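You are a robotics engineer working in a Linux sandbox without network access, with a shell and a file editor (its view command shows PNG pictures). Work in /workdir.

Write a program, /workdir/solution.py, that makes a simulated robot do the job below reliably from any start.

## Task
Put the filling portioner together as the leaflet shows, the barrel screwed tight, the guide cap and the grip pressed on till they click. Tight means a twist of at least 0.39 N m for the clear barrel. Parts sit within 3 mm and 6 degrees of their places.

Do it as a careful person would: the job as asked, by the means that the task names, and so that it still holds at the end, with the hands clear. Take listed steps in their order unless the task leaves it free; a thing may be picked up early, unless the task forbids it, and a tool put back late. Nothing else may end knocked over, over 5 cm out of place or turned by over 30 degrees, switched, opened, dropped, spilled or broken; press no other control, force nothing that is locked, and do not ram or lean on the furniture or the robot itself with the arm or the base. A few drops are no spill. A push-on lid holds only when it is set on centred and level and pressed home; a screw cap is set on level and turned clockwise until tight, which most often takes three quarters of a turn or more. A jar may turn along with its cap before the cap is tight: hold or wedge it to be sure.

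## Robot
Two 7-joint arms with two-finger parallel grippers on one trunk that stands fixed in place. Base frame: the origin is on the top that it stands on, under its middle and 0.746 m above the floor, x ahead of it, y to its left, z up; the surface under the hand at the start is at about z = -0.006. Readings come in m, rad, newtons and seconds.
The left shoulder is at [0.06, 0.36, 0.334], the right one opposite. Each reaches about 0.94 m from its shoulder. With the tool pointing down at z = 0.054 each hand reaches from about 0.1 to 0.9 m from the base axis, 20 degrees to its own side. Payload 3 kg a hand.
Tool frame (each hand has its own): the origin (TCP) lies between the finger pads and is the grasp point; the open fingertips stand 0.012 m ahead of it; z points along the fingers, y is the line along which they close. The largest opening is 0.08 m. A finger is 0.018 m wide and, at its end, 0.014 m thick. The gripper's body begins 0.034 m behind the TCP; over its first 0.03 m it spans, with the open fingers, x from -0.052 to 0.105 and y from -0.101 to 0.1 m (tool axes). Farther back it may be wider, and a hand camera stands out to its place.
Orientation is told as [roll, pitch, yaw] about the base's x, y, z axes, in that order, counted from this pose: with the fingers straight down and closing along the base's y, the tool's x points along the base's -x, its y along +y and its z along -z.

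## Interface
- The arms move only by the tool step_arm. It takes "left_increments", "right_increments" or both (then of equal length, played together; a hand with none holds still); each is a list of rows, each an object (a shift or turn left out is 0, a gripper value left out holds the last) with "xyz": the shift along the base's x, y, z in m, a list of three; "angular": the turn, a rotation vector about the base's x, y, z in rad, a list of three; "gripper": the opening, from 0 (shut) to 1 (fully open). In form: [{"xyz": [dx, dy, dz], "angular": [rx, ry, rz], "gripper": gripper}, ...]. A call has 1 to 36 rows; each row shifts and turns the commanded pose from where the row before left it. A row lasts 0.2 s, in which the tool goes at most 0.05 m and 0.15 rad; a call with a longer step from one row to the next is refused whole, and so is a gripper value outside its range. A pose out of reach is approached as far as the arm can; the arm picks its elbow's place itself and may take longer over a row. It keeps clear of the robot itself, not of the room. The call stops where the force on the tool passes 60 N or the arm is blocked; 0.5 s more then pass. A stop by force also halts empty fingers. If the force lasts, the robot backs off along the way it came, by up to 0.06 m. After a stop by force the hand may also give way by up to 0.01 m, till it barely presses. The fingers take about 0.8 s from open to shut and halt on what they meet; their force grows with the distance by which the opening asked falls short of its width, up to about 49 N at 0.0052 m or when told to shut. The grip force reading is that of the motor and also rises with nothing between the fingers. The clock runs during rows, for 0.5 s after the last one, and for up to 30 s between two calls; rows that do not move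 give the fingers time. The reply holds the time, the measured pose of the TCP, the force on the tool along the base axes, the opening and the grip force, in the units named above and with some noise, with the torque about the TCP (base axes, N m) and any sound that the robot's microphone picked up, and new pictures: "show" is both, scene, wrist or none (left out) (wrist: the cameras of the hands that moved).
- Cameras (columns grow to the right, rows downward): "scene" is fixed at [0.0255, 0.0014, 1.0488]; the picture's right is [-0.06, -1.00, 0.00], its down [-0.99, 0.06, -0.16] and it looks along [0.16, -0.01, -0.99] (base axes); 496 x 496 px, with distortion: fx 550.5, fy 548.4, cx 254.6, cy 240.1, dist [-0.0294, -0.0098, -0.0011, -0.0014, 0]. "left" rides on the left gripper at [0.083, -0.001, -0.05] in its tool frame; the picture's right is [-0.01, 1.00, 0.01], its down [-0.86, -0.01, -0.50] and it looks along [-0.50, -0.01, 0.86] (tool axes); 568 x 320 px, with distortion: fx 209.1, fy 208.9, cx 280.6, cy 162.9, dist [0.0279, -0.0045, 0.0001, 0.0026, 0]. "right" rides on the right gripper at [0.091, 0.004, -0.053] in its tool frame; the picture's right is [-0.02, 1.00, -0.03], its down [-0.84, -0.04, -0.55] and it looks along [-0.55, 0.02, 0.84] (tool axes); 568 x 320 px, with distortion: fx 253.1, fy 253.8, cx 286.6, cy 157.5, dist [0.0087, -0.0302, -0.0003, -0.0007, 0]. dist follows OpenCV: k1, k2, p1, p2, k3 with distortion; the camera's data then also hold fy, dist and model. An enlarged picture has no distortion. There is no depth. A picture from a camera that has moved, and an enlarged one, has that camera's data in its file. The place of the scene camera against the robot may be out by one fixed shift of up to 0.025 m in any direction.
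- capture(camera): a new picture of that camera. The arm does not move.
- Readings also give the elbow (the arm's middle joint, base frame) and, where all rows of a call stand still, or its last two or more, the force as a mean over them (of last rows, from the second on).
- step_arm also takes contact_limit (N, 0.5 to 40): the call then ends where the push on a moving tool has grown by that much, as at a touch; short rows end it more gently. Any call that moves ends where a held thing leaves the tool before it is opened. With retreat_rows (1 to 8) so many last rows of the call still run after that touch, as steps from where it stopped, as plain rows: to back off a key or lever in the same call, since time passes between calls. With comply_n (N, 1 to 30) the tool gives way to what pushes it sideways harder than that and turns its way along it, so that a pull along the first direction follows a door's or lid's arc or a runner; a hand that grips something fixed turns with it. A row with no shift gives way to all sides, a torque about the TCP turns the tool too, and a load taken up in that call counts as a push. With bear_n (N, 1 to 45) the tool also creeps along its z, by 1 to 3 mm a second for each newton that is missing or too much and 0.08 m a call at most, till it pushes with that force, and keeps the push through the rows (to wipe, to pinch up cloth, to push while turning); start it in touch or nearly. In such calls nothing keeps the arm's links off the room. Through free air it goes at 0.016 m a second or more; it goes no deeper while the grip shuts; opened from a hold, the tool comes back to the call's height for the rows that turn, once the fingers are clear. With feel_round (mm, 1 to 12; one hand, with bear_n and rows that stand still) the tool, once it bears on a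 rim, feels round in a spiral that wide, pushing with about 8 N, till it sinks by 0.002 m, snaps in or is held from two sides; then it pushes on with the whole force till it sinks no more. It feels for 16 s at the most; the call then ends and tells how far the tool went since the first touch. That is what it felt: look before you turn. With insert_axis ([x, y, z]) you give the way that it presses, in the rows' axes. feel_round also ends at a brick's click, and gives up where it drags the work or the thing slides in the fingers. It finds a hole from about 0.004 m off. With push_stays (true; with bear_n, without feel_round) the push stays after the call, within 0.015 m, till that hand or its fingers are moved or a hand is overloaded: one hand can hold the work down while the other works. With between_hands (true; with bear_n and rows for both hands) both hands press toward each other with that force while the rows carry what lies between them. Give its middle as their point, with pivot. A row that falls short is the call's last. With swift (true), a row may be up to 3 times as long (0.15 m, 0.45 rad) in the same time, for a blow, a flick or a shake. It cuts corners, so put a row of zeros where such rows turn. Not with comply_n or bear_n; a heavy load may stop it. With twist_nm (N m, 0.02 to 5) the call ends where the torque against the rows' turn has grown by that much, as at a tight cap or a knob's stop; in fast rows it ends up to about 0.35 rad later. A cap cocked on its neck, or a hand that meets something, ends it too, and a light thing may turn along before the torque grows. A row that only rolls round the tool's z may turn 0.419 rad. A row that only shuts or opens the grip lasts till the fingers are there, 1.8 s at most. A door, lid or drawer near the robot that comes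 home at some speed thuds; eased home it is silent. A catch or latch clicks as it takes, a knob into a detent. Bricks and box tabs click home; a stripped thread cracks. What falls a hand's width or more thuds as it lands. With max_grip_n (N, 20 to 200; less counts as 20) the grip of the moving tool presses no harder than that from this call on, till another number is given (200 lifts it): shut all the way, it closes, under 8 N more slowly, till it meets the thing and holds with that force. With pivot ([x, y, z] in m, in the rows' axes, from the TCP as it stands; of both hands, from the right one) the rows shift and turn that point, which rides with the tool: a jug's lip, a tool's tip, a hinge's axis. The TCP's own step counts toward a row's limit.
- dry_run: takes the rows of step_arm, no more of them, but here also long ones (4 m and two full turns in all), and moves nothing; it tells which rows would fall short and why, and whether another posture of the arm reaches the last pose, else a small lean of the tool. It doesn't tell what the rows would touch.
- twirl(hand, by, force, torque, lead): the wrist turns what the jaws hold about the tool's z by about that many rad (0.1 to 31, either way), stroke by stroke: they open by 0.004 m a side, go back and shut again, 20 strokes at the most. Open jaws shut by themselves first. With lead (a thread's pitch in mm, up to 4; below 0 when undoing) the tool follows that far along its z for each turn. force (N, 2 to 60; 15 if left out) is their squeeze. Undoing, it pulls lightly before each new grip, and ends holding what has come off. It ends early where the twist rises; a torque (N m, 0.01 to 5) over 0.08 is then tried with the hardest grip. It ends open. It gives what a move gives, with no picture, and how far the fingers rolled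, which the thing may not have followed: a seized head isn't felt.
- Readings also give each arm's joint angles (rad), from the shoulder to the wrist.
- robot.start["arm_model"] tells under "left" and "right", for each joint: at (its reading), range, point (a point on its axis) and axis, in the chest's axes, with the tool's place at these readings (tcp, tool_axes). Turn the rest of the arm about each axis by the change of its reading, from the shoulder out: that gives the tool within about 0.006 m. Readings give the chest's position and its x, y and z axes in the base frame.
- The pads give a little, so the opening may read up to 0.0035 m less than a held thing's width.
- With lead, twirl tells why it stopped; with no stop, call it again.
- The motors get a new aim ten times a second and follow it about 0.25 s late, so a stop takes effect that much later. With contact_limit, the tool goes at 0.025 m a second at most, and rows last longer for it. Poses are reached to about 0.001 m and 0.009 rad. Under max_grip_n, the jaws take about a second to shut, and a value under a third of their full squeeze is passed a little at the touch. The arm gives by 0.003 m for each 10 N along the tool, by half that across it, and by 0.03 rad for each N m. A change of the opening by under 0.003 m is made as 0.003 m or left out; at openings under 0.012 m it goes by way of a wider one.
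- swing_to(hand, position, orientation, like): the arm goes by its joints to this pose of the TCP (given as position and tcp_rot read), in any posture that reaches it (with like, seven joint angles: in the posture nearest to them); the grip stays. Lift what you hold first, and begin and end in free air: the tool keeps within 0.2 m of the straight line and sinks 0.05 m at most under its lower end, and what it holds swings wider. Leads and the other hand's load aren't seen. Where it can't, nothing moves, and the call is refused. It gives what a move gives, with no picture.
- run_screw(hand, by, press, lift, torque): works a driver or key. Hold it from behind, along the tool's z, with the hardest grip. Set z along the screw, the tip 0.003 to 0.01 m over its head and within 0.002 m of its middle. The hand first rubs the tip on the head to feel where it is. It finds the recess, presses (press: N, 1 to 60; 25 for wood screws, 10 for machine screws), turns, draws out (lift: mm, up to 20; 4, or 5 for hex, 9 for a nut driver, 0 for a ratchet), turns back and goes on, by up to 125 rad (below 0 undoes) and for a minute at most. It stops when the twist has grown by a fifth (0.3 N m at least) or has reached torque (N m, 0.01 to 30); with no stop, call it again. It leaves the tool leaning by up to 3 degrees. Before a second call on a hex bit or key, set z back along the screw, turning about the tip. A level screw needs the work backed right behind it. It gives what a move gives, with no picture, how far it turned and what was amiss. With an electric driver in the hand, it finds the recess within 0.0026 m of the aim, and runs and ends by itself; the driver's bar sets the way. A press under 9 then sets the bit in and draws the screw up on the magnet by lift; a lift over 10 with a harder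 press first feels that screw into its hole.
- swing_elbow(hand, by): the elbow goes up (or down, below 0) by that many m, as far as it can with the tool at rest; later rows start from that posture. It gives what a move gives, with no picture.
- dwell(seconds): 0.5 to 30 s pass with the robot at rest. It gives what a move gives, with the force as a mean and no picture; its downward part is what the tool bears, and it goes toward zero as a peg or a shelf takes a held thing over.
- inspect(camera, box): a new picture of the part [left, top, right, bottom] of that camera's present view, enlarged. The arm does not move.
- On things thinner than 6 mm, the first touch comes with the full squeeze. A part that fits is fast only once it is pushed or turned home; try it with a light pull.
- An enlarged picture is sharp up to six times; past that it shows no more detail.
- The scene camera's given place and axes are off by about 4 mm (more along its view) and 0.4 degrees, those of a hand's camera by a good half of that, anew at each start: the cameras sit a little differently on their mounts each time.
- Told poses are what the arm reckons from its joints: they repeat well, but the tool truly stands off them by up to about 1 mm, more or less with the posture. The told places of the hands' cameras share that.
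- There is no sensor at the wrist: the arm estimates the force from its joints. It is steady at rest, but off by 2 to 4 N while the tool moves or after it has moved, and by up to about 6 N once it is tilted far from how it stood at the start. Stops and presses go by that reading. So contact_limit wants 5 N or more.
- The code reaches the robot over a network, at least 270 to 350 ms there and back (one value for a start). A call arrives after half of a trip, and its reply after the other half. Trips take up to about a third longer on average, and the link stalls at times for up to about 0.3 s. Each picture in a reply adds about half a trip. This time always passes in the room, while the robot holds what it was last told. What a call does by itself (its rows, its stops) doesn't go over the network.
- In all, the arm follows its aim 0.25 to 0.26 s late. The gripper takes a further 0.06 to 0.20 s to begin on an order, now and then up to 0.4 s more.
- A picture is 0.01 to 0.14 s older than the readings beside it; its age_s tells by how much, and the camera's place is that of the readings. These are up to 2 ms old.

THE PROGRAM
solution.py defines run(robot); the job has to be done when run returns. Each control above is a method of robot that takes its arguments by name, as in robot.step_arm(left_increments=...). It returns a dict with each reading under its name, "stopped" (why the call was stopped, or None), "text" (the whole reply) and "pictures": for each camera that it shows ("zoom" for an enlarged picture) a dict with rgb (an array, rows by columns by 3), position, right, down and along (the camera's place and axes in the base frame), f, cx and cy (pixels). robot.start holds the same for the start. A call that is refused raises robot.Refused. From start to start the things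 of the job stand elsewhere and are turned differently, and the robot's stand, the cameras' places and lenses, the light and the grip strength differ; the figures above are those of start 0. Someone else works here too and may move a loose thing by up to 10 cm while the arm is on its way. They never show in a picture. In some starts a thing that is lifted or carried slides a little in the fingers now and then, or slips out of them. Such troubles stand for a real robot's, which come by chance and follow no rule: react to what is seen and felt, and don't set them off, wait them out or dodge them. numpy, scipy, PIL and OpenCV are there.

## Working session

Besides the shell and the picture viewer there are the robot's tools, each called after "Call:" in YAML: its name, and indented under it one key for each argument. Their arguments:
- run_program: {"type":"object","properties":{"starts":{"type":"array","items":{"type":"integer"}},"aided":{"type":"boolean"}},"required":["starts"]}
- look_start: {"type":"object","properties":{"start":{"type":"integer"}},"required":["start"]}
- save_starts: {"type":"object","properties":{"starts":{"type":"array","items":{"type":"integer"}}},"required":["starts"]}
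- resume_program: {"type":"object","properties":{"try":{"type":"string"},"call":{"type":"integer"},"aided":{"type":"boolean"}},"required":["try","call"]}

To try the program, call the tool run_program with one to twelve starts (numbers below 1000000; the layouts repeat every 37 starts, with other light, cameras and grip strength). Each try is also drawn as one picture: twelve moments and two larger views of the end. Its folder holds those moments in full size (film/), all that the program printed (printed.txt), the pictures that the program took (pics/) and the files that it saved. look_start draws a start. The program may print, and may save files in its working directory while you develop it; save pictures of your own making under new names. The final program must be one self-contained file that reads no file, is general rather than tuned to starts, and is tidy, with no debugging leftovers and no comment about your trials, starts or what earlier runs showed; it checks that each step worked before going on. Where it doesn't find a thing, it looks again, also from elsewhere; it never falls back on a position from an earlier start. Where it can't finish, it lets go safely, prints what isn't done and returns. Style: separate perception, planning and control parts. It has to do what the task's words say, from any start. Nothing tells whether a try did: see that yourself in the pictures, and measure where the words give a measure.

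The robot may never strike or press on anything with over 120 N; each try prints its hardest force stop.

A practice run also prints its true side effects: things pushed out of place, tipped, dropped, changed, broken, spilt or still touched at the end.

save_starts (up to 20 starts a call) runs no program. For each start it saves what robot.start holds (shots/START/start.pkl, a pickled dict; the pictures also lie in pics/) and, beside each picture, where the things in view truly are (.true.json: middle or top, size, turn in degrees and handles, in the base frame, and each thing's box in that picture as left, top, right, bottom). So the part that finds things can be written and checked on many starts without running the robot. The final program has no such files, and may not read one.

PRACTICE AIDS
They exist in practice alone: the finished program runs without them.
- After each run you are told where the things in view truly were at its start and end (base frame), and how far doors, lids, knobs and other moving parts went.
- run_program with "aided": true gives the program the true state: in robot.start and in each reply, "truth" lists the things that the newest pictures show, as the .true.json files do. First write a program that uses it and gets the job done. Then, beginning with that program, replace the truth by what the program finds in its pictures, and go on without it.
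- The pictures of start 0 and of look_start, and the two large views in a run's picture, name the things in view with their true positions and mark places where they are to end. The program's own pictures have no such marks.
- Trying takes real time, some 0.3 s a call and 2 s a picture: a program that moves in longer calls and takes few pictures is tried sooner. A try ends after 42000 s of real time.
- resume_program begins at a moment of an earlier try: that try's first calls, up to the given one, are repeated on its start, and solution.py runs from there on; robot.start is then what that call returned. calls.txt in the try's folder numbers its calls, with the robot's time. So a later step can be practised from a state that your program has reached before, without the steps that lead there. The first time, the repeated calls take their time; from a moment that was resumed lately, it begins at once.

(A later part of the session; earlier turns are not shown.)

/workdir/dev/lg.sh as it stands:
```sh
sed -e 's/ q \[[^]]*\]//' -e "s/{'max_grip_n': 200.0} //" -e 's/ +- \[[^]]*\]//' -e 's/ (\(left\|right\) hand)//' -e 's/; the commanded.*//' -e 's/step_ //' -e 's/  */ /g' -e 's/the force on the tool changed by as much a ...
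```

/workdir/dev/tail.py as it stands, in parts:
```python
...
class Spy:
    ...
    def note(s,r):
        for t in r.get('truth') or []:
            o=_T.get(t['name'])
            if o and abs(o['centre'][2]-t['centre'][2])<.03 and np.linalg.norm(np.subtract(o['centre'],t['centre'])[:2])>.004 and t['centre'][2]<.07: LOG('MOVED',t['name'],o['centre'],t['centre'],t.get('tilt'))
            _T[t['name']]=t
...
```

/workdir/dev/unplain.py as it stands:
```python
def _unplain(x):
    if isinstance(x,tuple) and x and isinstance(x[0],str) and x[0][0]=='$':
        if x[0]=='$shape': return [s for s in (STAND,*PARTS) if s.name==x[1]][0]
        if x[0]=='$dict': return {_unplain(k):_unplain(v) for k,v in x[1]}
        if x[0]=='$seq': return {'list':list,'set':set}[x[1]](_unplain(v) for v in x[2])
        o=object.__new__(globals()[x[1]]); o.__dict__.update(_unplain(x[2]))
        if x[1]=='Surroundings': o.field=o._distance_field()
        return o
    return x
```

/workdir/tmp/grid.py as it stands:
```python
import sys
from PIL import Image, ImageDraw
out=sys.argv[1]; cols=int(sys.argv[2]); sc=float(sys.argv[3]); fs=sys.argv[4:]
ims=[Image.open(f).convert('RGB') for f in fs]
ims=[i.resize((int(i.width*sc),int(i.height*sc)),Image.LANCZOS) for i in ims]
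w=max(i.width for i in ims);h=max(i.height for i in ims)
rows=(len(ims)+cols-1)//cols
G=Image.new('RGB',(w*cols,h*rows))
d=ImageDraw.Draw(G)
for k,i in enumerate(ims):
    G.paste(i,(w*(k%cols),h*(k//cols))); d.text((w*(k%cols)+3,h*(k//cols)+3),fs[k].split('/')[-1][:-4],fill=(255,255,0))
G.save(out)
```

Call:
run_program:
  starts: [12,15,16,18,20,21]
  aided: true

```text
start 12: the program ran to its end; ended at 887 s after 496 calls; force stops 2, the hardest at 61 N; side effects: none; picture: runs/023_start12/film.png
truly, at the start (base frame, m): portioner stand middle [0.255, -0.095, 0.032], turned 91.0 degrees; steel nozzle middle [0.425, 0.286, 0.01], turned -39.0 degrees; red valve middle [0.347, -0.013, 0.0], turned -93.0 degrees; white seal ring middle [0.415, 0.114, -0.005], turned 157.0 degrees; piston middle [0.478, -0.051, 0.043], turned -112.0 degrees; blue piston ring middle [0.5, -0.364, -0.005], turned -60.0 degrees; brass portion sleeve middle [0.412, 0.046, 0.0], turned -173.0 degrees; clear barrel middle [0.16, 0.204, 0.018], turned -84.0 degrees; red piston grip middle [0.369, -0.072, 0.006], turned -109.0 degrees; portioner leaflet middle [0.61, -0.01, 0.12], turned -86.0 degrees; drying block middle [0.292, 0.167, 0.007], turned -67.0 degrees
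truly, at the end (base frame, m): portioner stand middle [0.255, -0.095, 0.032], turned 91.0 degrees; piston middle [0.266, -0.095, 0.147], turned 127.0 degrees; blue piston ring middle [0.266, -0.095, 0.107], turned -29.0 degrees; brass portion sleeve middle [0.266, -0.095, 0.177], turned 128.0 degrees; clear barrel middle [0.265, -0.095, 0.112], turned 14.0 degrees; black guide cap middle [0.265, -0.095, 0.161], turned 179.0 degrees; red piston grip middle [0.266, -0.095, 0.203], turned -79.0 degrees; drying block middle [0.292, 0.167, 0.007], turned -67.0 degrees; portioner leaflet middle [0.61, -0.01, 0.12], turned -86.0 degrees
T 257 the brass portion sleeve didn't go down to its place
T 308 the brass portion sleeve didn't go down to its place
T 397 the red piston grip doesn't click
T 452 the red piston grip doesn't click
T 492 the red piston grip doesn't click
Stopped: the red piston grip doesn't click. Not done: red piston grip pressed on

start 15: the program ran to its end; ended at 805 s after 438 calls; force stops 0; side effects: none; picture: runs/023_start15/film.png
truly, at the start (base frame, m): portioner stand middle [0.338, -0.121, 0.041], turned 59.0 degrees; steel nozzle middle [0.439, -0.445, 0.018], turned -159.0 degrees; red valve middle [0.213, -0.229, 0.007], turned 7.0 degrees; white seal ring middle [0.466, 0.05, 0.003], turned -82.0 degrees; blue piston ring middle [0.295, -0.287, 0.003], turned -105.0 degrees; brass portion sleeve middle [0.245, -0.059, 0.007], turned -34.0 degrees; clear barrel middle [0.44, 0.218, 0.027], turned -84.0 degrees; black guide cap middle [0.313, -0.354, 0.006], turned -83.0 degrees; portioner leaflet middle [0.62, -0.112, 0.139], turned -93.0 degrees; small bamboo basket middle [0.324, -0.678, 0.025],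 turned -69.0 degrees; drying block middle [0.331, 0.113, 0.015], turned -114.0 degrees; small bamboo basket middle [0.497, -0.787, 0.025], turned -49.0 degrees
truly, at the end (base frame, m): portioner stand middle [0.341, -0.123, 0.041], turned 56.0 degrees; red valve middle [0.35, -0.129, 0.092], turned -160.0 degrees; piston middle [0.461, -0.007, 0.011], turned 123.0 degrees; blue piston ring middle [0.437, -0.03, 0.016], turned -43.0 degrees; brass portion sleeve middle [0.351, -0.129, 0.189], turned 161.0 degrees; clear barrel middle [0.35, -0.129, 0.122], turned 97.0 degrees; black guide cap middle [0.35, -0.129, 0.172], turned 39.0 degrees; red piston grip middle [0.352, -0.129, 0.215], turned 57.0 degrees; portioner leaflet middle [0.62, -0.112, 0.139], turned -93.0 degrees; drying block middle [0.331, 0.113, 0.015], turned -114.0 degrees
T 229 the black guide cap didn't go down to its place
T 236 the left hand was held up
T 359 the red piston grip doesn't click
T 391 the red piston grip isn't seen where it should be
T 434 the red piston grip doesn't click
Stopped: the red piston grip doesn't click. Not done: red piston grip pressed on

start 16: the program ran to its end; ended at 768 s after 386 calls; force stops 0; side effects: none; picture: runs/023_start16/film.png
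truly, at the start (base frame, m): portioner stand middle [0.289, -0.16, 0.035], turned 8.0 degrees; steel nozzle middle [0.081, 0.149, 0.013], turned 49.0 degrees; red valve middle [0.299, -0.344, 0.003], turned 32.0 degrees; white seal ring middle [0.355, 0.397, -0.001], turned 89.0 degrees; piston middle [0.099, -0.113, 0.046], turned -158.0 degrees; blue piston ring middle [0.441, -0.389, -0.002], turned 96.0 degrees; brass portion sleeve middle [0.335, 0.118, 0.003], turned 29.0 degrees; clear barrel middle [0.275, 0.038, 0.021], turned 173.0 degrees; black guide cap middle [0.402, -0.258, 0.002], turned -143.0 degrees; portioner leaflet middle [0.512, 0.038, 0.124], turned -102.0 degrees; small bamboo basket middle [0.32, -0.543, 0.018], turned -19.0 degrees; small bamboo basket middle [0.528, -0.712, 0.018], turned -72.0 degrees; small bamboo basket middle [0.279, -0.764, 0.018], turned -125.0 degrees
truly, at the end (base frame, m): portioner stand middle [0.289, -0.16, 0.035], turned 9.0 degrees; blue piston ring middle [0.29, -0.17, 0.109], turned 148.0 degrees; brass portion sleeve middle [0.291, -0.17, 0.178], turned -2.0 degrees; clear barrel middle [0.29, -0.17, 0.113], turned 62.0 degrees; black guide cap middle [0.29, -0.17, 0.162], turned 28.0 degrees; red piston grip middle [0.29, -0.17, 0.204], turned 43.0 degrees; portioner leaflet middle [0.512, 0.038, 0.124], turned -102.0 degrees
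T 192 the left hand was held up
T 300 the brass portion sleeve isn't seen where it should be

start 18: the program ran to its end; ended at 674 s after 344 calls; force stops 0; side effects: portion sleeve is still touched; picture: runs/023_start18/film.png
truly, at the start (base frame, m): portioner stand middle [0.377, -0.074, 0.041], turned 176.0 degrees; red valve middle [0.261, 0.047, 0.008], turned 74.0 degrees; white seal ring middle [0.242, -0.099, 0.004], turned 126.0 degrees; piston middle [0.257, -0.009, 0.052], turned 59.0 degrees; blue piston ring middle [0.12, -0.127, 0.004], turned -29.0 degrees; brass portion sleeve middle [0.125, 0.084, 0.008], turned 52.0 degrees; clear barrel middle [0.395, 0.207, 0.027], turned 139.0 degrees; black guide cap middle [0.28, -0.292, 0.007], turned 2.0 degrees; red piston grip middle [0.217, -0.204, 0.015], turned -62.0 degrees; portioner leaflet middle [0.605, 0.022, 0.13], turned -87.0 degrees; drying block middle [0.292, 0.199, 0.016], turned -90.0 degrees; small bamboo basket middle [0.282, -0.549, 0.023], turned -26.0 degrees
truly, at the end (base frame, m): portioner stand middle [0.377, -0.073, 0.041], turned 177.0 degrees; red valve middle [0.378, -0.063, 0.091], turned 90.0 degrees; piston middle [0.202, 0.046, 0.05], turned -151.0 degrees; blue piston ring middle [0.19, 0.071, 0.021], turned -66.0 degrees; brass portion sleeve middle [0.217, 0.017, 0.085], turned -138.0 degrees; clear barrel middle [0.378, -0.064, 0.121], turned -159.0 degrees; black guide cap middle [0.191, 0.067, 0.024], turned -174.0 degrees; red piston grip middle [0.217, -0.204, 0.015], turned -62.0 degrees; drying block middle [0.292, 0.199, 0.016], turned -90.0 degrees; portioner leaflet middle [0.605, 0.022, 0.13], turned -87.0 degrees
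T 284 the brass portion sleeve didn't go down to its place
T 334 the brass portion sleeve didn't go down to its place
T 339 the brass portion sleeve isn't seen in the fingers
T 344 the brass portion sleeve isn't seen in the fingers
Stopped: the brass portion sleeve isn't seen in the fingers. Not done: brass portion sleeve put in its place; red piston grip put in its place; red piston grip pressed on

start 20: the program ran to its end; ended at 317 s after 165 calls; force stops 0; side effects: none; picture: runs/023_start20/film.png
truly, at the start (base frame, m): portioner stand middle [0.261, 0.034, 0.044], turned -88.0 degrees; steel nozzle middle [0.254, 0.432, 0.02], turned 34.0 degrees; red valve middle [0.407, -0.089, 0.009], turned -60.0 degrees; white seal ring middle [0.36, 0.615, 0.004], turned -68.0 degrees; piston middle [0.324, -0.074, 0.056], turned 13.0 degrees; blue piston ring middle [0.121, -0.008, 0.004], turned 16.0 degrees; brass portion sleeve middle [0.371, 0.177, 0.009], turned 148.0 degrees; clear barrel middle [0.375, 0.412, 0.029], turned 156.0 degrees; black guide cap middle [0.24, -0.232, 0.008], turned 0.0 degrees; red piston grip middle [0.427, 0.03, 0.016], turned -106.0 degrees; portioner leaflet middle [0.583, 0.111, 0.143], turned -87.0 degrees; small bamboo basket middle [0.505, -0.563, 0.025], turned -102.0 degrees; small bamboo basket middle [0.296, -0.423, 0.025], turned -40.0 degrees; drying block middle [0.23, 0.278, 0.017], turned -79.0 degrees
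truly, at the end (base frame, m): portioner stand middle [0.261, 0.034, 0.044], turned -88.0 degrees; steel nozzle middle [0.25, 0.035, 0.077], turned -53.0 degrees; red valve middle [0.249, 0.035, 0.098], turned -16.0 degrees; white seal ring middle [0.25, 0.035, 0.103], turned 156.0 degrees; piston middle [0.324, -0.074, 0.056], turned 13.0 degrees; blue piston ring middle [0.121, -0.008, 0.004], turned 16.0 degrees; brass portion sleeve middle [0.371, 0.177, 0.009], turned 148.0 degrees; clear barrel middle [0.381, -0.18, 0.052], turned -29.0 degrees; black guide cap middle [0.24, -0.232, 0.008], turned 0.0 degrees; red piston grip middle [0.427, 0.03, 0.016], turned -106.0 degrees; portioner leaflet middle [0.583, 0.111, 0.143], turned -87.0 degrees
T 118 the left hand was held up
T 142 no way to take the clear barrel
T 164 no way to take the clear barrel
Stopped: no way to take the clear barrel. Not done: clear barrel put in its place; clear barrel screwed tight; piston put in its place; blue piston ring put in its place; black guide cap put in its place; black guide cap pressed on; brass portion sleeve put in its place; red piston grip put in its place; red piston grip pressed on

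start 21: the program ran to its end; ended at 669 s after 331 calls; force stops 0; side effects: none; picture: runs/023_start21/film.png
truly, at the start (base frame, m): portioner stand middle [0.299, -0.087, 0.031], turned -115.0 degrees; steel nozzle middle [0.35, -0.213, 0.009], turned 79.0 degrees; red valve middle [0.399, 0.232, -0.001], turned 14.0 degrees; white seal ring middle [0.094, 0.069, -0.005], turned 130.0 degrees; piston middle [0.462, -0.11, 0.043], turned 74.0 degrees; blue piston ring middle [0.094, -0.101, -0.005], turned -24.0 degrees; brass portion sleeve middle [0.216, -0.289, -0.001], turned 146.0 degrees; clear barrel middle [0.32, 0.121, 0.018], turned -21.0 degrees; black guide cap middle [0.433, 0.133, -0.002], turned 8.0 degrees; red piston grip middle [0.482, 0.016, 0.006], turned -80.0 degrees; portioner leaflet middle [0.615, 0.033, 0.116], turned -91.0 degrees; small bamboo basket middle [0.304, -0.491, 0.014], turned -4.0 degrees; drying block middle [0.327, 0.303, 0.022], turned -126.0 degrees
truly, at the end (base frame, m): portioner stand middle [0.301, -0.091, 0.031], turned -117.0 degrees; piston middle [0.293, -0.087, 0.146], turned 29.0 degrees; blue piston ring middle [0.293, -0.088, 0.106], turned -74.0 degrees; brass portion sleeve middle [0.292, -0.088, 0.176], turned 116.0 degrees; clear barrel middle [0.293, -0.087, 0.111], turned -143.0 degrees; black guide cap middle [0.293, -0.087, 0.16], turned 173.0 degrees; red piston grip middle [0.293, -0.087, 0.202], turned 70.0 degrees; portioner leaflet middle [0.615, 0.033, 0.116], turned -91.0 degrees
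T 208 the left arm stopped on its way
```

```bash
cd /workdir && ls runs | tail -7 && cat > dev/rg.sh <<'E'
# usage: rg.sh RUN FROM TO
awk -v a=$2 -v b=$3 '/^[0-9]/{n=$1} n>=a&&n<=b' runs/$1/log.txt | sh dev/lg.sh | sed -e "s/{'contact_limit': \([0-9]*\)}/c\1/" -e "s/{'max_grip_n': 20.0}//" -e "s/'bear_n': /b/" -e "s/, 'twist_nm': /t/" -e 's/, /,/g' | cut -c1-${4:-170}
E
sh dev/rg.sh 023_start12 221 260; echo ....; sh dev/rg.sh 023_start12 376 397
```

```text
022_start31
023_start12
023_start15
023_start16
023_start18
023_start20
023_start21
221 l 424.9 c8 [264.5 -94.1 176.6] [-0. -0.2 -1.05] F [-1.8,1.7,0.1] T 0.12 gap 54.2 65.1 stopped in row 22: touch
 # LOWER 0.9
222 l 426.1 [264.5 -94.1 176.6] [-0. -0.2 -1.05] F [-1.8,1.5,-0.3] T 0.13 gap 71.2 0.0 
223 l 427.9 [264.3 -93.7 291.1] [-0. -0.2 -1.05] F [-1.1,0.8,-1.1] T -0.02 gap 71.2 0.1 
 # measure seat black guide cap [-0.25 0.63 1.89 0. -0. ] sup 0.94 scale 0.9642 bottom 155.8 ERR [-0.99 1.34 1.52] 0
 # MARK 224 ['black guide cap'] level -7.5 scale 0.9646 cpu 38
 # TRUTH black guide cap [[0.265,-0.095,0.162],179.0,0,[0.154,0.17]]
 # TRUTH portioner stand [[0.255,-0.095,0.032],91.0,0,[-0.009,0.073]]
225 swing l 431.4 dq 0.04 [264.3 -94.4 286.8] [ 0. 0. -2.36] F [-2.4,1.2,0.8] T -0.02 gap 71.2 0.2 
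226 l 432.9 [264.4 -94.5 286.3] [ 0. 0. -2.35] F [-2.6,0.8,0.7] T -0.06 gap 17.9 0.1 
 # measure stack black guide cap [0.3 0.16 1.69 2.15 0. ] sup 0.84 scale 0.9663 bottom 155.6 ERR [-0.44 0.87 1.32] 0
228 l 435.0 [264.7 -94.8 226.8] [ 0. 0. -2.35] F [-2.7,0.9,-0.6] T 0.02 gap 17.9 0.0 
 # measure stack black guide cap [-0.18 -0.33 -0.92 4.33 0. ] sup 0.81 scale 0.9705 bottom 154.6 ERR [-0.62 0.54 0.41] 0
230 l 436.9 [264.6 -94.5 217.5] [ 0. 0. -2.35] F [-0.4,1.1,-0.3] T -0.08 gap 17.9 0.0 
231 l 441.0 c8 [264.6 -95.1 181.9] [ 0. 0. -2.35] F [-1.5,0.3,-0.1] T 0.02 gap 18.1 0.1 stopped in row 17: touch
 # LOWER -0.2
232 l 442.2 [264.7 -95.2 181.8] [ 0. 0. -2.35] F [-1.7,1.9,4.1] T 0.01 gap 18.1 0.6 
233 l 443.4 [264.6 -95.2 181.7] [ 0. 0. -2.35] F [-1.0,3.0,10.4] T 0.01 gap 18.1 0.5 
234 l 444.5 [264.7 -95.3 181.6] [ 0. 0. -2.35] F [-2.0,5.8,17.2] T 0.01 gap 18.1 0.2 
235 l 445.7 [264.7 -95.3 181.5] [ 0. 0. -2.35] F [-2.7,7.5,21.8] T 0.01 gap 18.1 0.3 
236 l 446.9 [264.8 -94.9 180.7] [-0. 0. -2.35] F [-5.5,10.5,26.3] T -0.02 gap 18.6 3.4 heard: snap 
237 l 448.7 [263.9 -93.4 283.6] [ 0. 0. -2.35] F [-2.9,0.1,-1.1] T -0.01 gap 17.9 0.0 
238 l 449.7 [265.2 -95.4 286.2] [ 0. 0. -2.35] F [-2.5,-0.2,-1.4] T 0.03 gap 17.9 0.1 
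 # measure seat black guide cap [-0.02 0.3 0.49 0. -0. ] sup 0.94 scale 0.9705 bottom 153.7 ERR [-0.64 0.84 0.44] 0
 # MARK 239 ['black guide cap'] level -7.5 scale 0.9646 cpu 39
 # TRUTH black guide cap [[0.265,-0.095,0.161],179.0,0,[0.153,0.168]]
 # TRUTH portioner stand [[0.255,-0.095,0.032],91.0,0,[-0.009,0.073]]
240 swing l 452.9 dq 0.04 [356. -39.9 201.3] [-0. -0. -1.14] F [-2.0,0.0,0.2] T 0.09 gap 17.9 0.0 
241 swing l 455.2 dq 0.01 [409.8 43.1 112.5] [-0. 0. 0.] F [-1.5,0.9,-0.6] T -0.01 gap 17.9 0.0 
242 l 456.4 [409.8 43.1 112.4] [ 0. 0. -0.] F [-1.6,0.9,-0.7] T 0.0 gap 37.0 0.0 
 # measure loose brass portion sleeve [ 0.75 2.35 -0.06 -0.35 0. ] sup 0.75 scale 0.9643 bottom -7.6 ERR [-1.33 -0.19 1.11] 0
244 l 458.3 [411.4 45.7 42.7] [ 0. 0. -0.] F [-2.3,-0.4,0.5] T 0.04 gap 37.0 0.1 
 # measure loose brass portion sleeve [ 0.27 0.35 -0.53 2.12 0. ] sup 0.60 scale 0.9663 bottom -8.1 ERR [-1.05 0.16 0.59] 0
246 l 461.3 c10 [411.2 46.2 7.2] [ 0. 0. -0.] F [-1.5,1.4,-0.2] T 0.01 gap 37.0 0.0 
247 l 462.7 [411.2 46.2 7.3] [ 0. 0. -0.] F [-1.4,1.5,-0.1] T 0.01 gap 20.2 64.8 
248 l 464.4 [411. 45.8 113. ] [ 0. 0.01 -0. ] F [-1.3,1.2,-0.5] T -0.02 gap 20.2 65.6 
249 swing l 466.9 dq 0.09 [352.2 -42.6 204.8] [ 0.01 0. -1.2 ] F [-1.9,-0.4,-1.9] T -0.02 gap 20.2 65.2 
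250 swing l 469.1 dq 0.04 [264. -94.5 286.9] [-0. 0. -2.35] F [-0.8,1.2,0.0] T -0.17 gap 20.2 64.5 
 # measure held brass portion sleeve [-0.14 0.14 -0.02 6.24 1.04] sup 1.00 scale 0.9663 bottom 271.5 ERR [0.14 0.15 1.27] 0
 # measure stack black guide cap [0.22 0.44 1.82 2.34 0. ] sup 0.88 scale 0.9674 bottom 154.3 ERR [-0.4 0.98 1.07] 0
253 l 471.7 [264.8 -94.2 228.5] [-0. -0. -2.35] F [-0.2,0.7,-0.4] T -0.08 gap 20.2 65.3 
 # measure stack black guide cap [-0.26 -0.36 -1.06 5.05 0. ] sup 0.87 scale 0.9722 bottom 153.2 ERR [-0.67 0.62 0.01] 0
255 l 473.9 [264.5 -94.5 220.4] [ 0. -0. -2.35] F [-1.9,0.7,0.8] T 0.03 gap 20.2 65.6 
256 l 476.9 c8 [264.5 -94.4 201.5] [-0. -0. -2.35] F [-2.1,0.8,0.1] T -0.1 gap 20.2 64.7 stopped in row 11: touch
257 l 478.3 c8 [264.5 -94.5 201.5] [-0. -0. -2.35] F [-1.2,1.6,-0.9] T -0.1 gap 20.2 65.0 stopped in row 3: touch
 # LOWER 17.2
 # TROUBLE 257 the brass portion sleeve didn't go down to its place ['_p','persist','fetch','seat']
258 dwell r 480.1 {'seconds': 1.0} [ 382. -360.2 695.1] [ 0. -0.04 -0. ] F [-0.6,0.6,-0.5] T -0.16 gap 54.4 0.0 
259 l 481.8 [264.9 -94.5 287.2] [-0. -0. -2.35] F [-3.2,1.5,-0.1] T 0.03 gap 20.2 64.7 
260 swing l 485.5 dq 0.04 [397.7 34.1 80.7] [ 0. -0. 2.36] F [-0.3,-0.3,-1.0] T 0.07 gap 20.2 65.3 
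 # measure held brass portion sleeve [ 0.2 -0.13 -0.04 -0.55 0.64] sup 0.99 scale 0.9663 bottom 65.5 ERR [-0.08 -0.26 1.23] 0
....
376 l 686.7 [265.7 -93.4 230.9] [-0. 0.01 -2.35] F [-4.2,1.0,-1.8] T -0.01 gap 35.4 64.8 
377 l 689.6 c8 [265.4 -94.4 213.6] [-0. 0.01 -2.35] F [-1.4,-0.2,-1.0] T -0.03 gap 35.4 65.0 heard: snap stopped in row 9: touch
 # LOWER -2.0
378 l 690.8 [265.4 -94.5 213.9] [-0. 0.01 -2.35] F [-1.2,-0.2,0.0] T -0.03 gap 52.5 0.1 
379 l 692.4 [265.3 -93.3 297.3] [-0. 0.01 -2.35] F [-2.5,-1.0,-0.1] T -0.02 gap 52.5 0.1 
 # measure seat red piston grip [ 0.94 0.43 -0.9 -0. 0. ] sup 0.97 scale 0.9730 bottom 189.0 ERR [-0.72 1.13 1.57] 0
 # MARK 380 ['red piston grip'] level -7.8 scale 0.9679 cpu 53
 # TRUTH red piston grip [[0.266,-0.095,0.203],-79.0,0,[0.188,0.219]]
 # TRUTH portioner stand [[0.255,-0.095,0.032],91.0,0,[-0.009,0.073]]
381 swing l 694.2 dq 0.04 [264.7 -94.2 337.8] [ 0. -0. -2.35] F [-1.4,1.5,-0.1] T -0.11 gap 52.5 0.1 
382 l 695.6 [264.7 -94.2 337.5] [ 0. 0. -2.35] F [-1.4,1.5,0.0] T -0.12 gap 0.0 44.6 
 # measure stack red piston grip [ 0.13 0.01 -1.53 -1.84 0. ] sup 0.72 scale 0.9712 bottom 188.4 ERR [-1.53 0.71 0.94] 0
384 l 697.6 [264.7 -94.7 277.3] [ 0. 0. -2.35] F [0.5,-0.1,0.0] T 0.02 gap 0.0 45.0 
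 # measure stack red piston grip [ 0. -0.26 -0.22 -1.59 0. ] sup 0.61 scale 0.9696 bottom 188.2 ERR [-1.52 0.45 0.72] 0
386 l 699.5 [264.9 -94.8 266.4] [ 0. 0. -2.35] F [-1.3,0.4,-0.4] T 0.05 gap 0.0 44.4 
387 l 703.6 c8 [265.2 -95.2 231.2] [ 0. 0. -2.35] F [-1.6,0.7,0.4] T -0.08 gap 0.0 44.5 stopped in row 16: touch
 # LOWER -0.1
388 l 704.8 [265.1 -95.2 231.2] [ 0. 0. -2.35] F [-1.7,1.0,6.2] T 0.0 gap 0.0 44.8 
389 l 706.0 [265.2 -95.3 231.2] [ 0. 0. -2.35] F [-1.3,1.6,10.5] T 0.0 gap 0.0 44.5 
390 l 707.2 [265.2 -95.9 231.2] [ 0. 0. -2.35] F [-2.4,3.6,17.2] T 0.02 gap 0.0 44.4 
391 l 708.4 [265.2 -96.1 231.1] [ 0. 0. -2.35] F [-3.8,4.8,22.9] T 0.07 gap 0.0 44.4 
392 l 709.6 [265.3 -96. 231.1] [ 0. -0. -2.35] F [-5.7,5.5,29.1] T 0.08 gap 0.0 44.6 
393 l 710.8 [265.2 -96.3 231.1] [ 0. 0. -2.35] F [-5.4,9.0,33.4] T 0.06 gap 0.0 44.0 
394 l 712.0 [265.3 -96.2 231.1] [ 0. 0. -2.35] F [-7.4,9.7,39.7] T 0.06 gap 0.0 44.9 
395 l 713.1 [265.4 -96.3 231. ] [ 0. -0. -2.35] F [-8.7,12.3,46.8] T 0.07 gap 0.0 44.7 
396 l 714.3 [265.3 -96.4 231. ] [ 0. -0. -2.35] F [-9.2,13.5,50.8] T 0.07 gap 0.0 44.7 
397 l 715.5 [265.2 -96.4 231. ] [ 0.01 -0. -2.35] F [-8.0,14.2,56.5] T 0.07 gap 0.0 44.7 
 # TROUBLE 397 the red piston grip doesn't click ['run','_p','persist','press_home']
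```

```bash
cd /workdir && sh dev/rg.sh 023_start15 203 236; echo ....; sh dev/rg.sh 023_start16 189 196 260; grep SURVEY runs/023_start16/log.txt; echo ....;  sh dev/rg.sh 023_start21 205 210 260; grep SURVEY runs/023_start21/log.txt; echo ....;  sh dev/rg.sh 023_start20 108 121 260; grep SURVEY runs/023_start20/log.txt
```

```text
204 l 394.4 [ 348.6 -129.5 228.7] [-0. 0. -1.04] F [-0.2,-1.1,-0.2] T 0.06 gap 38.5 17.1 
205 l 399.4 c8 [ 348.9 -129.4 184.4] [ 0. 0. -1.04] F [-1.0,-0.3,0.9] T -0.08 gap 38.5 16.9 stopped in row 21: touch
 # LOWER 2.4
206 l 400.7 [ 348.9 -129.4 184.3] [-0. 0. -1.04] F [-0.8,-0.4,0.3] T -0.09 gap 56.2 0.1 
207 l 402.5 [ 348.2 -129.3 296.1] [-0. 0. -1.04] F [0.8,-0.2,-0.3] T -0.02 gap 56.2 0.1 
 # measure seat blue piston ring [-0.83 1.49 4.55 0. -0. ] sup 0.83 scale 0.9966 bottom 115.8 ERR [-1.09 0.38 0.27] 7
 # MARK 208 ['blue piston ring'] level -1.8 scale 0.9989 cpu 37
 # TRUTH blue piston ring [[0.349,-0.129,0.12],-95.0,7,[0.113,0.127]]
 # TRUTH portioner stand [[0.341,-0.123,0.041],56.0,0,[-0.002,0.083]]
209 swing l 406.5 dq 0.03 [ 312.8 -357.2 122.1] [-0. 0. -1.57] F [0.6,-0.1,-1.4] T 0.02 gap 56.2 0.0 
210 l 407.7 [ 313.1 -357. 122.2] [-0. -0. -1.57] F [0.6,-0.1,-1.4] T 0.03 gap 73.3 0.2 
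 # measure loose black guide cap [-1.55 2.62 0.09 0.57 -0. ] sup 0.94 scale 0.9994 bottom -1.7 ERR [-1.24 -0.41 0.28] 0
212 l 409.6 [ 312.1 -354.3 51.9] [-0. 0. -1.57] F [0.1,-1.1,-0.2] T 0.25 gap 73.3 0.2 
 # measure loose black guide cap [ 0.22 0.05 0.05 -0.69 -0. ] sup 0.88 scale 0.9987 bottom -1.7 ERR [-1.02 -0.36 0.33] 0
214 l 412.5 c10 [ 311.4 -354.3 17.8] [-0. -0. -1.57] F [-0.3,-0.8,1.1] T 0.0 gap 73.3 0.1 
215 l 414.2 [ 311.4 -354.3 18. ] [-0. -0. -1.57] F [-0.2,-0.8,0.9] T 0.01 gap 55.5 57.0 
216 l 416.0 [ 311.7 -353.7 122.1] [-0. 0. -1.57] F [-0.7,-0.7,-0.8] T -0.11 gap 55.5 56.6 
217 swing l 418.3 dq 0.01 [ 349. -129.3 301.5] [ 0. 0. -1.05] F [-0.2,-0.9,0.7] T -0.1 gap 55.5 56.8 
 # measure held black guide cap [-0.36 0.08 0. -5.26 5.39] sup 0.88 scale 0.9987 bottom 281.2 ERR [ 0.03 -0.26 -0.67] 0
 # measure stack piston [ 0.01 0.13 -1.58 -2.2 -0. ] sup 0.80 scale 0.9966 bottom 103.7 ERR [-0.24 -0.98 -2.02] 0
220 l 420.9 [ 348.5 -129.3 241.9] [ 0. 0. -1.05] F [-0.7,-0.7,0.8] T 0.16 gap 55.5 56.6 
 # measure stack piston [ 0.08 0.06 -0.13 -1.08 0. ] sup 0.72 scale 0.9955 bottom 103.6 ERR [-0.16 -0.92 -2.15] 0
222 l 422.9 [ 348.4 -129.1 234.8] [ 0. 0. -1.05] F [0.5,0.2,-0.8] T -0.01 gap 55.5 56.8 
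223 l 427.1 c8 [ 348.6 -129.7 201.3] [ 0. 0. -1.05] F [0.4,-0.3,-1.4] T -0.02 gap 55.5 56.8 stopped in row 17: touch
224 l 428.7 c8 [ 348.6 -129.9 200.8] [ 0. 0. -1.05] F [0.4,-0.6,0.1] T -0.1 gap 55.5 57.1 stopped in row 4: touch
225 l 430.1 c8 [ 348.9 -130.1 200.1] [ 0. 0. -1.05] F [0.7,0.1,0.5] T 0.0 gap 55.5 56.2 stopped in row 3: touch
226 l 431.7 c8 [ 348.8 -129.9 199.7] [ 0. 0. -1.04] F [0.4,-0.8,-1.2] T -0.09 gap 55.5 56.5 stopped in row 4: touch
227 l 433.3 c8 [ 348.6 -130.3 199.2] [ 0. 0. -1.04] F [-0.8,-0.9,-0.9] T 0.02 gap 55.5 56.3 stopped in row 4: touch
228 l 434.8 c8 [ 348.5 -130.2 198.8] [ 0. 0. -1.04] F [-0.6,-0.8,0.4] T -0.17 gap 55.5 56.5 stopped in row 4: touch
229 l 436.3 c8 [ 348.4 -130. 198.8] [ 0. 0. -1.04] F [-0.5,-0.8,-0.4] T -0.21 gap 55.5 56.3 stopped in row 3: touch
 # LOWER 15.2
 # TROUBLE 229 the black guide cap didn't go down to its place ['_p','persist','fetch','seat']
230 dwell r 438.1 {'seconds': 1.0} [ 382.3 -360. 695.3] [ 0. -0.04 -0. ] F [-1.7,1.0,-1.7] T 0.05 gap 66.2 0.1 
231 l 439.9 [ 348.2 -129.6 301.7] [ 0. 0. -1.04] F [1.0,-0.6,-2.0] T -0.12 gap 55.5 56.4 
232 swing l 441.8 dq 0.01 [417.1 -65.4 217.9] [-0. 0. -0.3] F [0.0,-1.5,-0.4] T -0.13 gap 55.5 57.0 heard: thud 
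233 swing l 443.3 dq 0.00 [433.7 16.3 90.6] [0. 0. 0.26] F [0.3,0.1,-1.3] T -0.07 gap 55.5 56.9 
 # measure held black guide cap [-0.99 0.2 0.1 87.39 11.95] sup 0.98 scale 0.9987 bottom 67.6 ERR [ 0.02 0.54 -0.9 ] 5
235 l 445.4 [437. 19.2 40.3] [-0.01 -0.09 0.27] F [1.8,17.0,27.5] T -0.1 gap 55.5 56.0 
236 l 446.4 [437. 19.2 40.1] [-0.01 -0.09 0.27] F [2.0,16.8,27.2] T -0.06 gap 55.5 56.7 
 # TROUBLE 236 the left hand was held up ['persist','recover','set_down','go']
....
190 l 407.6 c10 [ 99.5 -113.1 86.6] [-0. -0. 1.57] F [0.2,1.5,1.7] T 0.09 gap 25.4 0.0 
191 l 409.1 [ 99.3 -113. 86.7] [-0. -0. 1.57] F [0.1,1.6,1.8] T 0.08 gap 9.6 67.1 
 # MOVED piston [0.099,-0.113,0.046] [0.095,-0.111,0.047] 3
192 l 410.8 [ 100. -113.3 173.6] [-0. 0. 1.57] F [1.4,-1.4,0.0] T -0.08 gap 0.0 46.7 stopped in row 5: the held thing left the tool
 # TROUBLE 192 the left hand was held up ['fetch','pick','withdraw','go']
193 dwell r 412.6 {'seconds': 1.0} [ 382. -360. 695.5] [ 0. -0.04 -0. ] F [-1.4,0.1,-1.4] T -0.1 gap 64.3 0.0 
194 swing l 414.6 dq 0.02 [ 386.2 -130.5 268.2] [-0.17 0.14 2.49] F [0.7,1.7,2.3] T -0.02 gap 0.0 46.7 
195 swing l 416.9 dq 0.11 [535.6 97.4 392.9] [-0.08 0.37 -2.26] F [-0.8,-2.5,1.5] T 0.01 gap 0.0 46.5 
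196 swing l 419.8 dq 0.00 [317.8 383.1 409.5] [0. 0.54 0.01] F [0.5,-2.0,1.2] T -0.11 gap 0.0 46.4 
  # SURVEY True 10 stand 0.86 t0 e-1; ring 0.83 t0 e3; cap 0.87 t0 e2; sleeve 0.78 t0 e2; grip 0.78 t0 e3; nozzle 0.86 t0 e2; valve 0.75 t0 e2; barrel 0.84 t94 e2; ring 0.87 t0 e3; piston 0.75 t0 e2;
  # SURVEY True 10 stand 0.79 t0 e-1; nozzle 0.53 t0 e1; valve 0.34 t0 e1; ring 0.52 t0 e1; barrel 0.67 t0 e2; ring 0.82 t0 e2; cap 0.87 t0 e1; sleeve 0.78 t0 e1; grip 0.79 t0 e2; piston 0.74 t0 e1;
  # SURVEY True 10 stand 0.79 t0 e-1; nozzle 0.53 t0 e1; valve 0.31 t0 e1; ring 0.45 t0 e1; barrel 0.66 t0 e2; piston 0.39 t0 e2; ring 0.38 t0 e1; cap 0.72 t0 e1; grip 0.78 t0 e2; sleeve 0.79 t0 e1;
....
205 l 432.5 c10 [ 95.6 -101.9 8.7] [-0. -0.2 2.88] F [2.3,-0.4,-1.4] T -0.02 gap 54.8 0.0 
206 l 435.0  [ 95.5 -101.9 9. ] [-0. -0.2 2.88] F [2.3,-0.8,-0.5] T -0.05 gap 37.4 17.7 
207 l 436.9 [ 116. -107.6 111.8] [-0. -0.2 2.88] F [1.3,-1.3,-2.8] T -0.11 gap 37.1 16.9 
208 swing l 439.4 dq 0.05 [ 311.7 -243. 360.4] [ 0.35 -0.07 -2.6 ] F [0.5,-1.6,-2.3] T -0.14 gap 24.9 0.0 heard: thud stopped: the held thing left the tool
 # TROUBLE 208 the left arm stopped on its way ['travel','swing','swing','_swing_to']
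209 dwell r 441.4 {'seconds': 1.0} [ 382.7 -360. 695.4] [ 0. -0.04 0. ] F [1.3,0.0,0.7] T 0.19 gap 58.6 0.1 
210 swing l 444.2 dq 0.01 [327. 378.4 415.9] [-0. 0.46 0. ] F [3.8,0.7,-3.0] T -0.06 gap 0.0 38.6 
  # SURVEY True 10 stand 0.85 t0 e-1; ring 0.81 t0 e6; sleeve 0.77 t0 e6; cap 0.85 t0 e6; nozzle 0.84 t0 e6; barrel 0.82 t94 e6; ring 0.86 t0 e7; piston 0.73 t0 e5; grip 0.71 t0 e5; valve 0.69 t0 e6;
  # SURVEY True 10 stand 0.78 t0 e-1; nozzle 0.53 t0 e1; valve 0.32 t0 e1; ring 0.53 t0 e1; barrel 0.72 t0 e1; piston 0.49 t0 e1; sleeve 0.67 t0 e2; cap 0.86 t0 e2; grip 0.72 t0 e1; ring 0.84 t0 e1;
....
108 swing r 205.3 dq 0.00 [ 456.2 -277.8 403.8] [ 0.36 0.81 -0.01] F [-1.6,-0.9,-2.7] T -0.01 gap 69.1 0.0 
109 swing r 207.9 dq 0.02 [ 382.7 -359.7 695.8] [-0. -0.04 0. ] F [-1.1,-0.3,0.1] T 0.02 gap 69.1 0.1 
110 swing l 209.7 dq 0.06 [537.6 85.9 480.7] [-0. -0.01 -0.26] F [-2.3,-0.7,0.1] T 0.13 gap 63.2 0.0 
 # MOVED small bamboo basket [0.296,-0.423,0.025] [0.505,-0.563,0.025] 0
111 swing l 211.6 dq 0.01 [ 379.7 -182.3 191.4] [ 0. 0. -0.53] F [-1.5,0.3,1.0] T 0.26 gap 63.2 0.0 
 # MOVED small bamboo basket [0.505,-0.563,0.025] [0.296,-0.423,0.025] 0
 # MOVED small bamboo basket [0.296,-0.423,0.025] [0.505,-0.563,0.025] 0
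112 l 212.6 [ 379.9 -182. 191.4] [-0. 0. -0.53] F [-1.5,0.3,1.0] T 0.27 gap 69.3 0.0 
 # MOVED small bamboo basket [0.505,-0.563,0.025] [0.296,-0.423,0.025] 0
 # MOVED small bamboo basket [0.296,-0.423,0.025] [0.505,-0.563,0.025] 0
 # measure loose clear barrel [ 2.34 0.88 -1.42 -9.82 0. ] sup 0.70 scale 1.0549 bottom -0.8 ERR [ 0.34 -0.12 -0.04] 0
 # MOVED small bamboo basket [0.505,-0.563,0.025] [0.296,-0.423,0.025] 0
 # MOVED small bamboo basket [0.296,-0.423,0.025] [0.505,-0.563,0.025] 0
114 l 214.6 [ 383. -180.7 119.7] [ 0. 0. -0.53] F [-2.3,0.1,0.6] T 0.15 gap 69.3 0.1 
 # MOVED small bamboo basket [0.505,-0.563,0.025] [0.296,-0.423,0.025] 0
 # MOVED small bamboo basket [0.296,-0.423,0.025] [0.505,-0.563,0.025] 0
 # measure loose clear barrel [-0.11 0.1 0.8 -3.78 -0. ] sup 0.68 scale 1.0509 bottom 0.2 ERR [ 0.23 -0.01 0.76] 0
 # MOVED small bamboo basket [0.505,-0.563,0.025] [0.296,-0.423,0.025] 0
 # MOVED small bamboo basket [0.296,-0.423,0.025] [0.505,-0.563,0.025] 0
116 l 217.5 c10 [ 382.8 -180.3 85.2] [ 0. 0. -0.53] F [-0.2,-0.3,-0.8] T 0.15 gap 69.3 0.0 
 # MOVED small bamboo basket [0.505,-0.563,0.025] [0.296,-0.423,0.025] 0
 # MOVED small bamboo basket [0.296,-0.423,0.025] [0.505,-0.563,0.025] 0
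117 l 219.4 [ 382.2 -180.9 85.4] [ 0. 0. -0.53] F [0.2,0.0,-0.1] T 0.23 gap 52.5 54.1 
 # MOVED small bamboo basket [0.505,-0.563,0.025] [0.296,-0.423,0.025] 0
 # MOVED small bamboo basket [0.296,-0.423,0.025] [0.505,-0.563,0.025] 0
118 l 221.1 [ 382.1 -181.4 168.2] [ 0. 0. -0.53] F [-1.1,0.6,1.2] T 0.05 gap 0.8 0.0 stopped in row 4: the held thing left the tool
 # TROUBLE 118 the left hand was held up ['fetch','pick','withdraw','go']
 # MOVED small bamboo basket [0.505,-0.563,0.025] [0.296,-0.423,0.025] 0
 # MOVED small bamboo basket [0.296,-0.423,0.025] [0.505,-0.563,0.025] 0
119 dwell r 222.9 {'seconds': 1.0} [ 382.8 -359.6 695.7] [-0. -0.04 0. ] F [-0.4,-1.0,-0.4] T 0.12 gap 69.1 0.1 
120 swing l 225.7 dq 0.00 [331.4 385.6 412.7] [0. 0.43 0. ] F [-0.8,-0.1,0.5] T -0.23 gap 0.0 30.5 
121 l 227.6 [331.4 385.6 412.8] [0. 0.43 0. ] F [-0.9,-0.1,0.5] T -0.23 gap 79.8 0.0 
  # SURVEY True 10 stand 0.87 t0 e-1; ring 0.84 t0 e4; grip 0.84 t0 e3; valve 0.79 t0 e4; cap 0.87 t0 e4; barrel 0.87 t94 e4; sleeve 0.78 t0 e5; ring 0.86 t0 e5; piston 0.76 t0 e3; nozzle 0.77 t0 e4;
  # SURVEY True 10 stand 0.85 t0 e-1; nozzle 0.56 t0 e1; valve 0.50 t0 e1; ring 0.63 t0 e1; ring 0.86 t0 e2; grip 0.86 t0 e1; cap 0.87 t0 e2; sleeve 0.78 t0 e3; piston 0.78 t0 e1; barrel 0.69 t94 e564;
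  # SURVEY True 10 stand 0.85 t0 e-1; nozzle 0.56 t0 e1; valve 0.50 t0 e1; ring 0.63 t0 e1; ring 0.85 t0 e2; grip 0.86 t0 e1; cap 0.88 t0 e2; sleeve 0.76 t0 e3; piston 0.79 t0 e1; barrel 0.69 t94 e564;
```

```bash
cd /workdir && sed -i "s/if o and abs(o\['centre'\]/if o and 'basket' not in t['name'] and abs(o['centre']/" dev/tail.py && sed -i 's/| sh dev\/lg.sh/| grep -v basket | sh dev\/lg.sh/' dev/rg.sh && sh dev/rg.sh 023_start18 277 290; echo ...; sh dev/rg.sh 023_start18 323 339; echo ...; sh dev/rg.sh 023_start12 302 310; echo ...; sh dev/rg.sh 023_start12 351 360;  grep -h "LOWER" runs/023_start{12,15,16,18,21}/log.txt | tr -d '\n#' | sed 's/  *LOWER//g'
```

```text
277 swing r 553.1 dq 0.04 [378.6 -63.7 298.9] [ 0. -0.2 0.79] F [-1.6,1.4,-1.9] T 0.22 gap 20.5 64.2 
 # measure held brass portion sleeve [ 0.04 -0.11 0.1 1.44 2.19] sup 1.00 scale 0.9843 bottom 283.3 ERR [-0.73 0.61 2.21] 0
 # measure stack black guide cap [-0.12 1.17 0.42 0.47 -0. ] sup 0.88 scale 0.9813 bottom 163.7 ERR [0.17 1.65 0.6 ] 0
280 r 555.9 [378.2 -62.5 239. ] [ 0. -0.2 0.79] F [-0.8,-0.9,-0.9] T 0.3 gap 20.5 64.3 
 # measure stack black guide cap [ 0.14 0.06 -0.36 2.49 -0. ] sup 0.85 scale 0.9837 bottom 163.4 ERR [0.31 1.71 0.23] 0
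282 r 558.1 [378.3 -62.3 230.6] [ 0. -0.2 0.79] F [0.9,0.4,-2.4] T 0.14 gap 20.5 63.9 
283 r 560.3 c8 [378.7 -62.2 222.7] [ 0. -0.2 0.79] F [0.1,0.8,-2.9] T 0.16 gap 20.5 64.0 stopped in row 6: touch
284 r 561.8 c8 [378.7 -62.2 222.6] [ 0. -0.2 0.79] F [-0.3,0.9,-3.4] T 0.1 gap 20.5 63.9 stopped in row 3: touch
 # LOWER 27.4
 # TROUBLE 284 the brass portion sleeve didn't go down to its place ['_p','persist','fetch','seat']
285 dwell r 563.7 {'seconds': 1.0} [378.8 -62.2 222.6] [ 0. -0.2 0.79] F [-0.5,1.0,-3.7] T 0.1 gap 20.5 63.8 
286 r 565.3 [378.4 -62.4 299.7] [ 0. -0.2 0.79] F [-0.6,-0.5,-3.8] T 0.09 gap 20.4 64.2 heard: pop 
287 swing r 568.9 dq 0.06 [325. 12.2 239.7] [ 0.02 -0.04 2.62] F [-0.2,1.3,-3.2] T 0.18 gap 20.4 64.5 
288 swing r 571.2 dq 0.00 [217.6 -2.1 89.7] [ 0. -0.2 -2.62] F [1.0,-0.1,-3.0] T -0.12 gap 20.4 64.3 
 # measure held brass portion sleeve [-0.19 0.25 -0.01 0.64 0.09] sup 1.00 scale 0.9843 bottom 73.8 ERR [0.37 0.77 1.65] 0
290 r 573.4 [217.9 -1.7 27.7] [ 0. -0.2 -2.62] F [-1.0,0.2,-2.0] T 0.13 gap 20.4 63.8 
...
323 l 640.4 c10 [217.9 -4.1 15.1] [ 0. -0. -1.05] F [1.0,1.1,1.2] T 0.14 gap 37.2 0.0 
324 l 641.6 [217.9 -4. 15.1] [ 0. -0. -1.05] F [1.4,1.0,1.1] T 0.1 gap 20.4 64.5 
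325 l 643.5 [217.7 -3.7 122.2] [ 0. -0. -1.05] F [-0.7,0.8,-0.5] T 0.03 gap 20.4 63.7 
326 swing l 645.9 dq 0.07 [308.8 -56.9 222.3] [ 0. 0. -1.32] F [0.3,1.6,-1.1] T 0.19 gap 20.4 63.7 
327 swing l 647.4 dq 0.12 [377.7 -62.2 297.1] [ 0. -0. -1.57] F [0.8,1.2,-0.4] T 0.19 gap 20.4 64.5 
 # measure held brass portion sleeve [ 0.36 -0.58 -0.11 -4.21 0.26] sup 0.97 scale 0.9846 bottom 281.8 ERR [ 0.32 -0.55 -0.33] 0
 # measure stack black guide cap [-1.45 -1.55 0.23 0.29 -0. ] sup 0.86 scale 0.9822 bottom 163.5 ERR [-0.14 0.16 -0.66] 0
330 l 650.3 [376.2 -64.3 236.7] [ 0. -0. -1.57] F [0.7,0.9,-1.4] T -0.04 gap 20.4 64.0 
 # measure stack black guide cap [ 0.14 0.44 1.35 -4.32 0. ] sup 0.81 scale 0.9779 bottom 164.9 ERR [0. 0.59 0.69] 0
332 l 652.5 [376.5 -64. 231.6] [ 0. -0. -1.57] F [0.0,2.6,0.8] T 0.02 gap 20.4 64.0 
333 l 655.0 c8 [376.6 -64.4 219.2] [ 0. -0. -1.57] F [2.3,0.9,-0.1] T 0.07 gap 20.4 64.0 stopped in row 9: touch
334 l 656.5 c8 [376.8 -64.8 219.2] [ 0. -0. -1.57] F [0.9,0.5,0.6] T 0.01 gap 20.4 63.7 stopped in row 3: touch
 # LOWER 23.8
 # TROUBLE 334 the brass portion sleeve didn't go down to its place ['_p','persist','fetch','seat']
335 dwell r 658.4 {'seconds': 1.0} [ 382.3 -360.3 695. ] [ 0. -0.04 0. ] F [2.4,0.8,-3.0] T -0.08 gap 79.8 0.1 
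336 l 660.1 [376.5 -64. 297.6] [ 0. 0.01 -1.57] F [-0.5,2.4,-1.7] T 0.01 gap 20.4 63.1 
337 swing l 662.0 dq 0.20 [260.4 -36.2 229.9] [-0.13 0.16 -1.3 ] F [2.0,1.2,-2.1] T 0.24 gap 20.4 63.9 
338 swing l 664.0 dq 0.03 [218.6 14.8 93.8] [-0. -0.01 -1.31] F [0.3,3.8,12.4] T 0.15 gap 20.7 64.1 
 # measure held brass portion sleeve [ -1.15 -3.02 -0.15 -26.38 0.26] sup 0.47 scale 0.9846 bottom 79.9 ERR [ 0.33 -1.75 0.24] 34
 # TROUBLE 339 the brass portion sleeve isn't seen in the fingers ['persist','recover','set_down','check_load']
...
304 l 563.1 [264.3 -95. 227.9] [ 0. -0. 0.52] F [-0.8,0.3,-0.8] T 0.04 gap 20.2 64.9 
 # measure stack black guide cap [-0.18 0.02 0.49 -1.78 -0. ] sup 0.78 scale 0.9642 bottom 154.2 ERR [-0.95 0.33 0.94] 0
306 l 565.1 [264.3 -94.6 220.7] [ 0. -0. 0.52] F [-0.7,-1.5,0.0] T 0.12 gap 20.2 65.2 
307 l 567.3 c8 [264.2 -95.2 210.8] [ 0. -0. 0.52] F [-2.4,1.1,-0.2] T 0.16 gap 20.3 65.2 stopped in row 7: touch
308 l 568.7 c8 [264.1 -95. 210.8] [ 0. -0. 0.52] F [-1.7,-0.9,0.6] T 0.12 gap 20.3 64.6 stopped in row 3: touch
 # LOWER 25.7
 # TROUBLE 308 the brass portion sleeve didn't go down to its place ['_p','persist','fetch','seat']
309 dwell r 570.5 {'seconds': 1.0} [ 382. -360.6 695.4] [ 0. -0.04 0. ] F [-1.5,-1.8,-0.2] T -0.11 gap 80.0 0.1 
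310 l 572.2 [264.1 -94.3 287. ] [ 0. -0. 0.52] F [-2.7,-0.2,-2.1] T 0.02 gap 20.2 65.9 
...
353 r 649.6 [264.9 -94.6 227.5] [ 0. -0. 0.53] F [-1.6,-0.5,1.1] T 0.05 gap 20.3 64.9 
 # measure stack black guide cap [-0.08 -0.09 0.33 -0.83 -0. ] sup 0.83 scale 0.9653 bottom 153.9 ERR [0.05 0.69 0.6 ] 0
355 r 651.7 [264.5 -94.5 220.6] [ 0. -0. 0.53] F [-2.4,-0.2,1.4] T -0.02 gap 20.3 65.5 
356 r 656.0 c8 [264.9 -94.5 185.2] [ 0. -0. 0.53] F [-1.5,-1.0,0.6] T -0.02 gap 20.3 64.9 stopped in row 17: touch
 # LOWER 0.9
357 r 657.2 [264.8 -94.5 185.1] [0. 0. 0.53] F [-1.3,-0.8,0.0] T -0.01 gap 37.3 0.0 
358 r 659.1 [264.6 -95.1 286.9] [0.01 0.01 0.53] F [-1.7,-1.7,0.1] T -0.09 gap 37.3 0.0 
 # measure seat brass portion sleeve [-0.31 -0.63 1.39 0. 0. ] sup 0.75 scale 0.9653 bottom 170.7 ERR [-0.26 0.06 2.4 ] 0
 # MARK 359 ['brass portion sleeve'] level -7.5 scale 0.9650 cpu 51
 # TRUTH brass portion sleeve [[0.265,-0.095,0.177],128.0,0,[0.168,0.186]]
 # TRUTH portioner stand [[0.255,-0.095,0.032],91.0,0,[-0.009,0.073]]
360 swing r 663.0 dq 0.00 [ 382.3 -360.7 695.1] [ 0. -0.05 0. ] F [-1.6,0.0,0.1] T -0.06 gap 37.3 0.0 
 0.8 2.0 0.1 -1.0 -1.7 1.2 1.3 0.9 -0.2 17.2 -1.7 25.7 -1.1 0.9 -2.0 -0.1 -1.3 0.3 1.2 0.2 0.5 -1.5 -0.5 2.4 2.4 15.2 0.7 2.3 0.8 0.6 -3.3 -0.2 0.3 0.7 -0.9 -1.7 -1.8 -0.9 1.2 0.0 1.5 -0.4 -0.4 -1.1 -0.8 0.9 0.0 0.6 -0.5 -2.4 2.5 0.7 3.7 1.3 -0.2 27.4 -1.1 23.8 0.9 -0.6 -0.9 -1.2 0.2 2.6 0.0 0.8 -0.6 0.2 -1.2 -2.4
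```

```bash
cd /workdir && python3 tmp/grid.py tmp/a.png 3 0.8 runs/023_start15/m208*.jpg runs/023_start15/m221*.jpg runs/023_start15/m234*.jpg runs/023_start12/m254*.jpg runs/023_start12/m251*.jpg runs/023_start18/m339*.jpg
```

```text
(no output)
```

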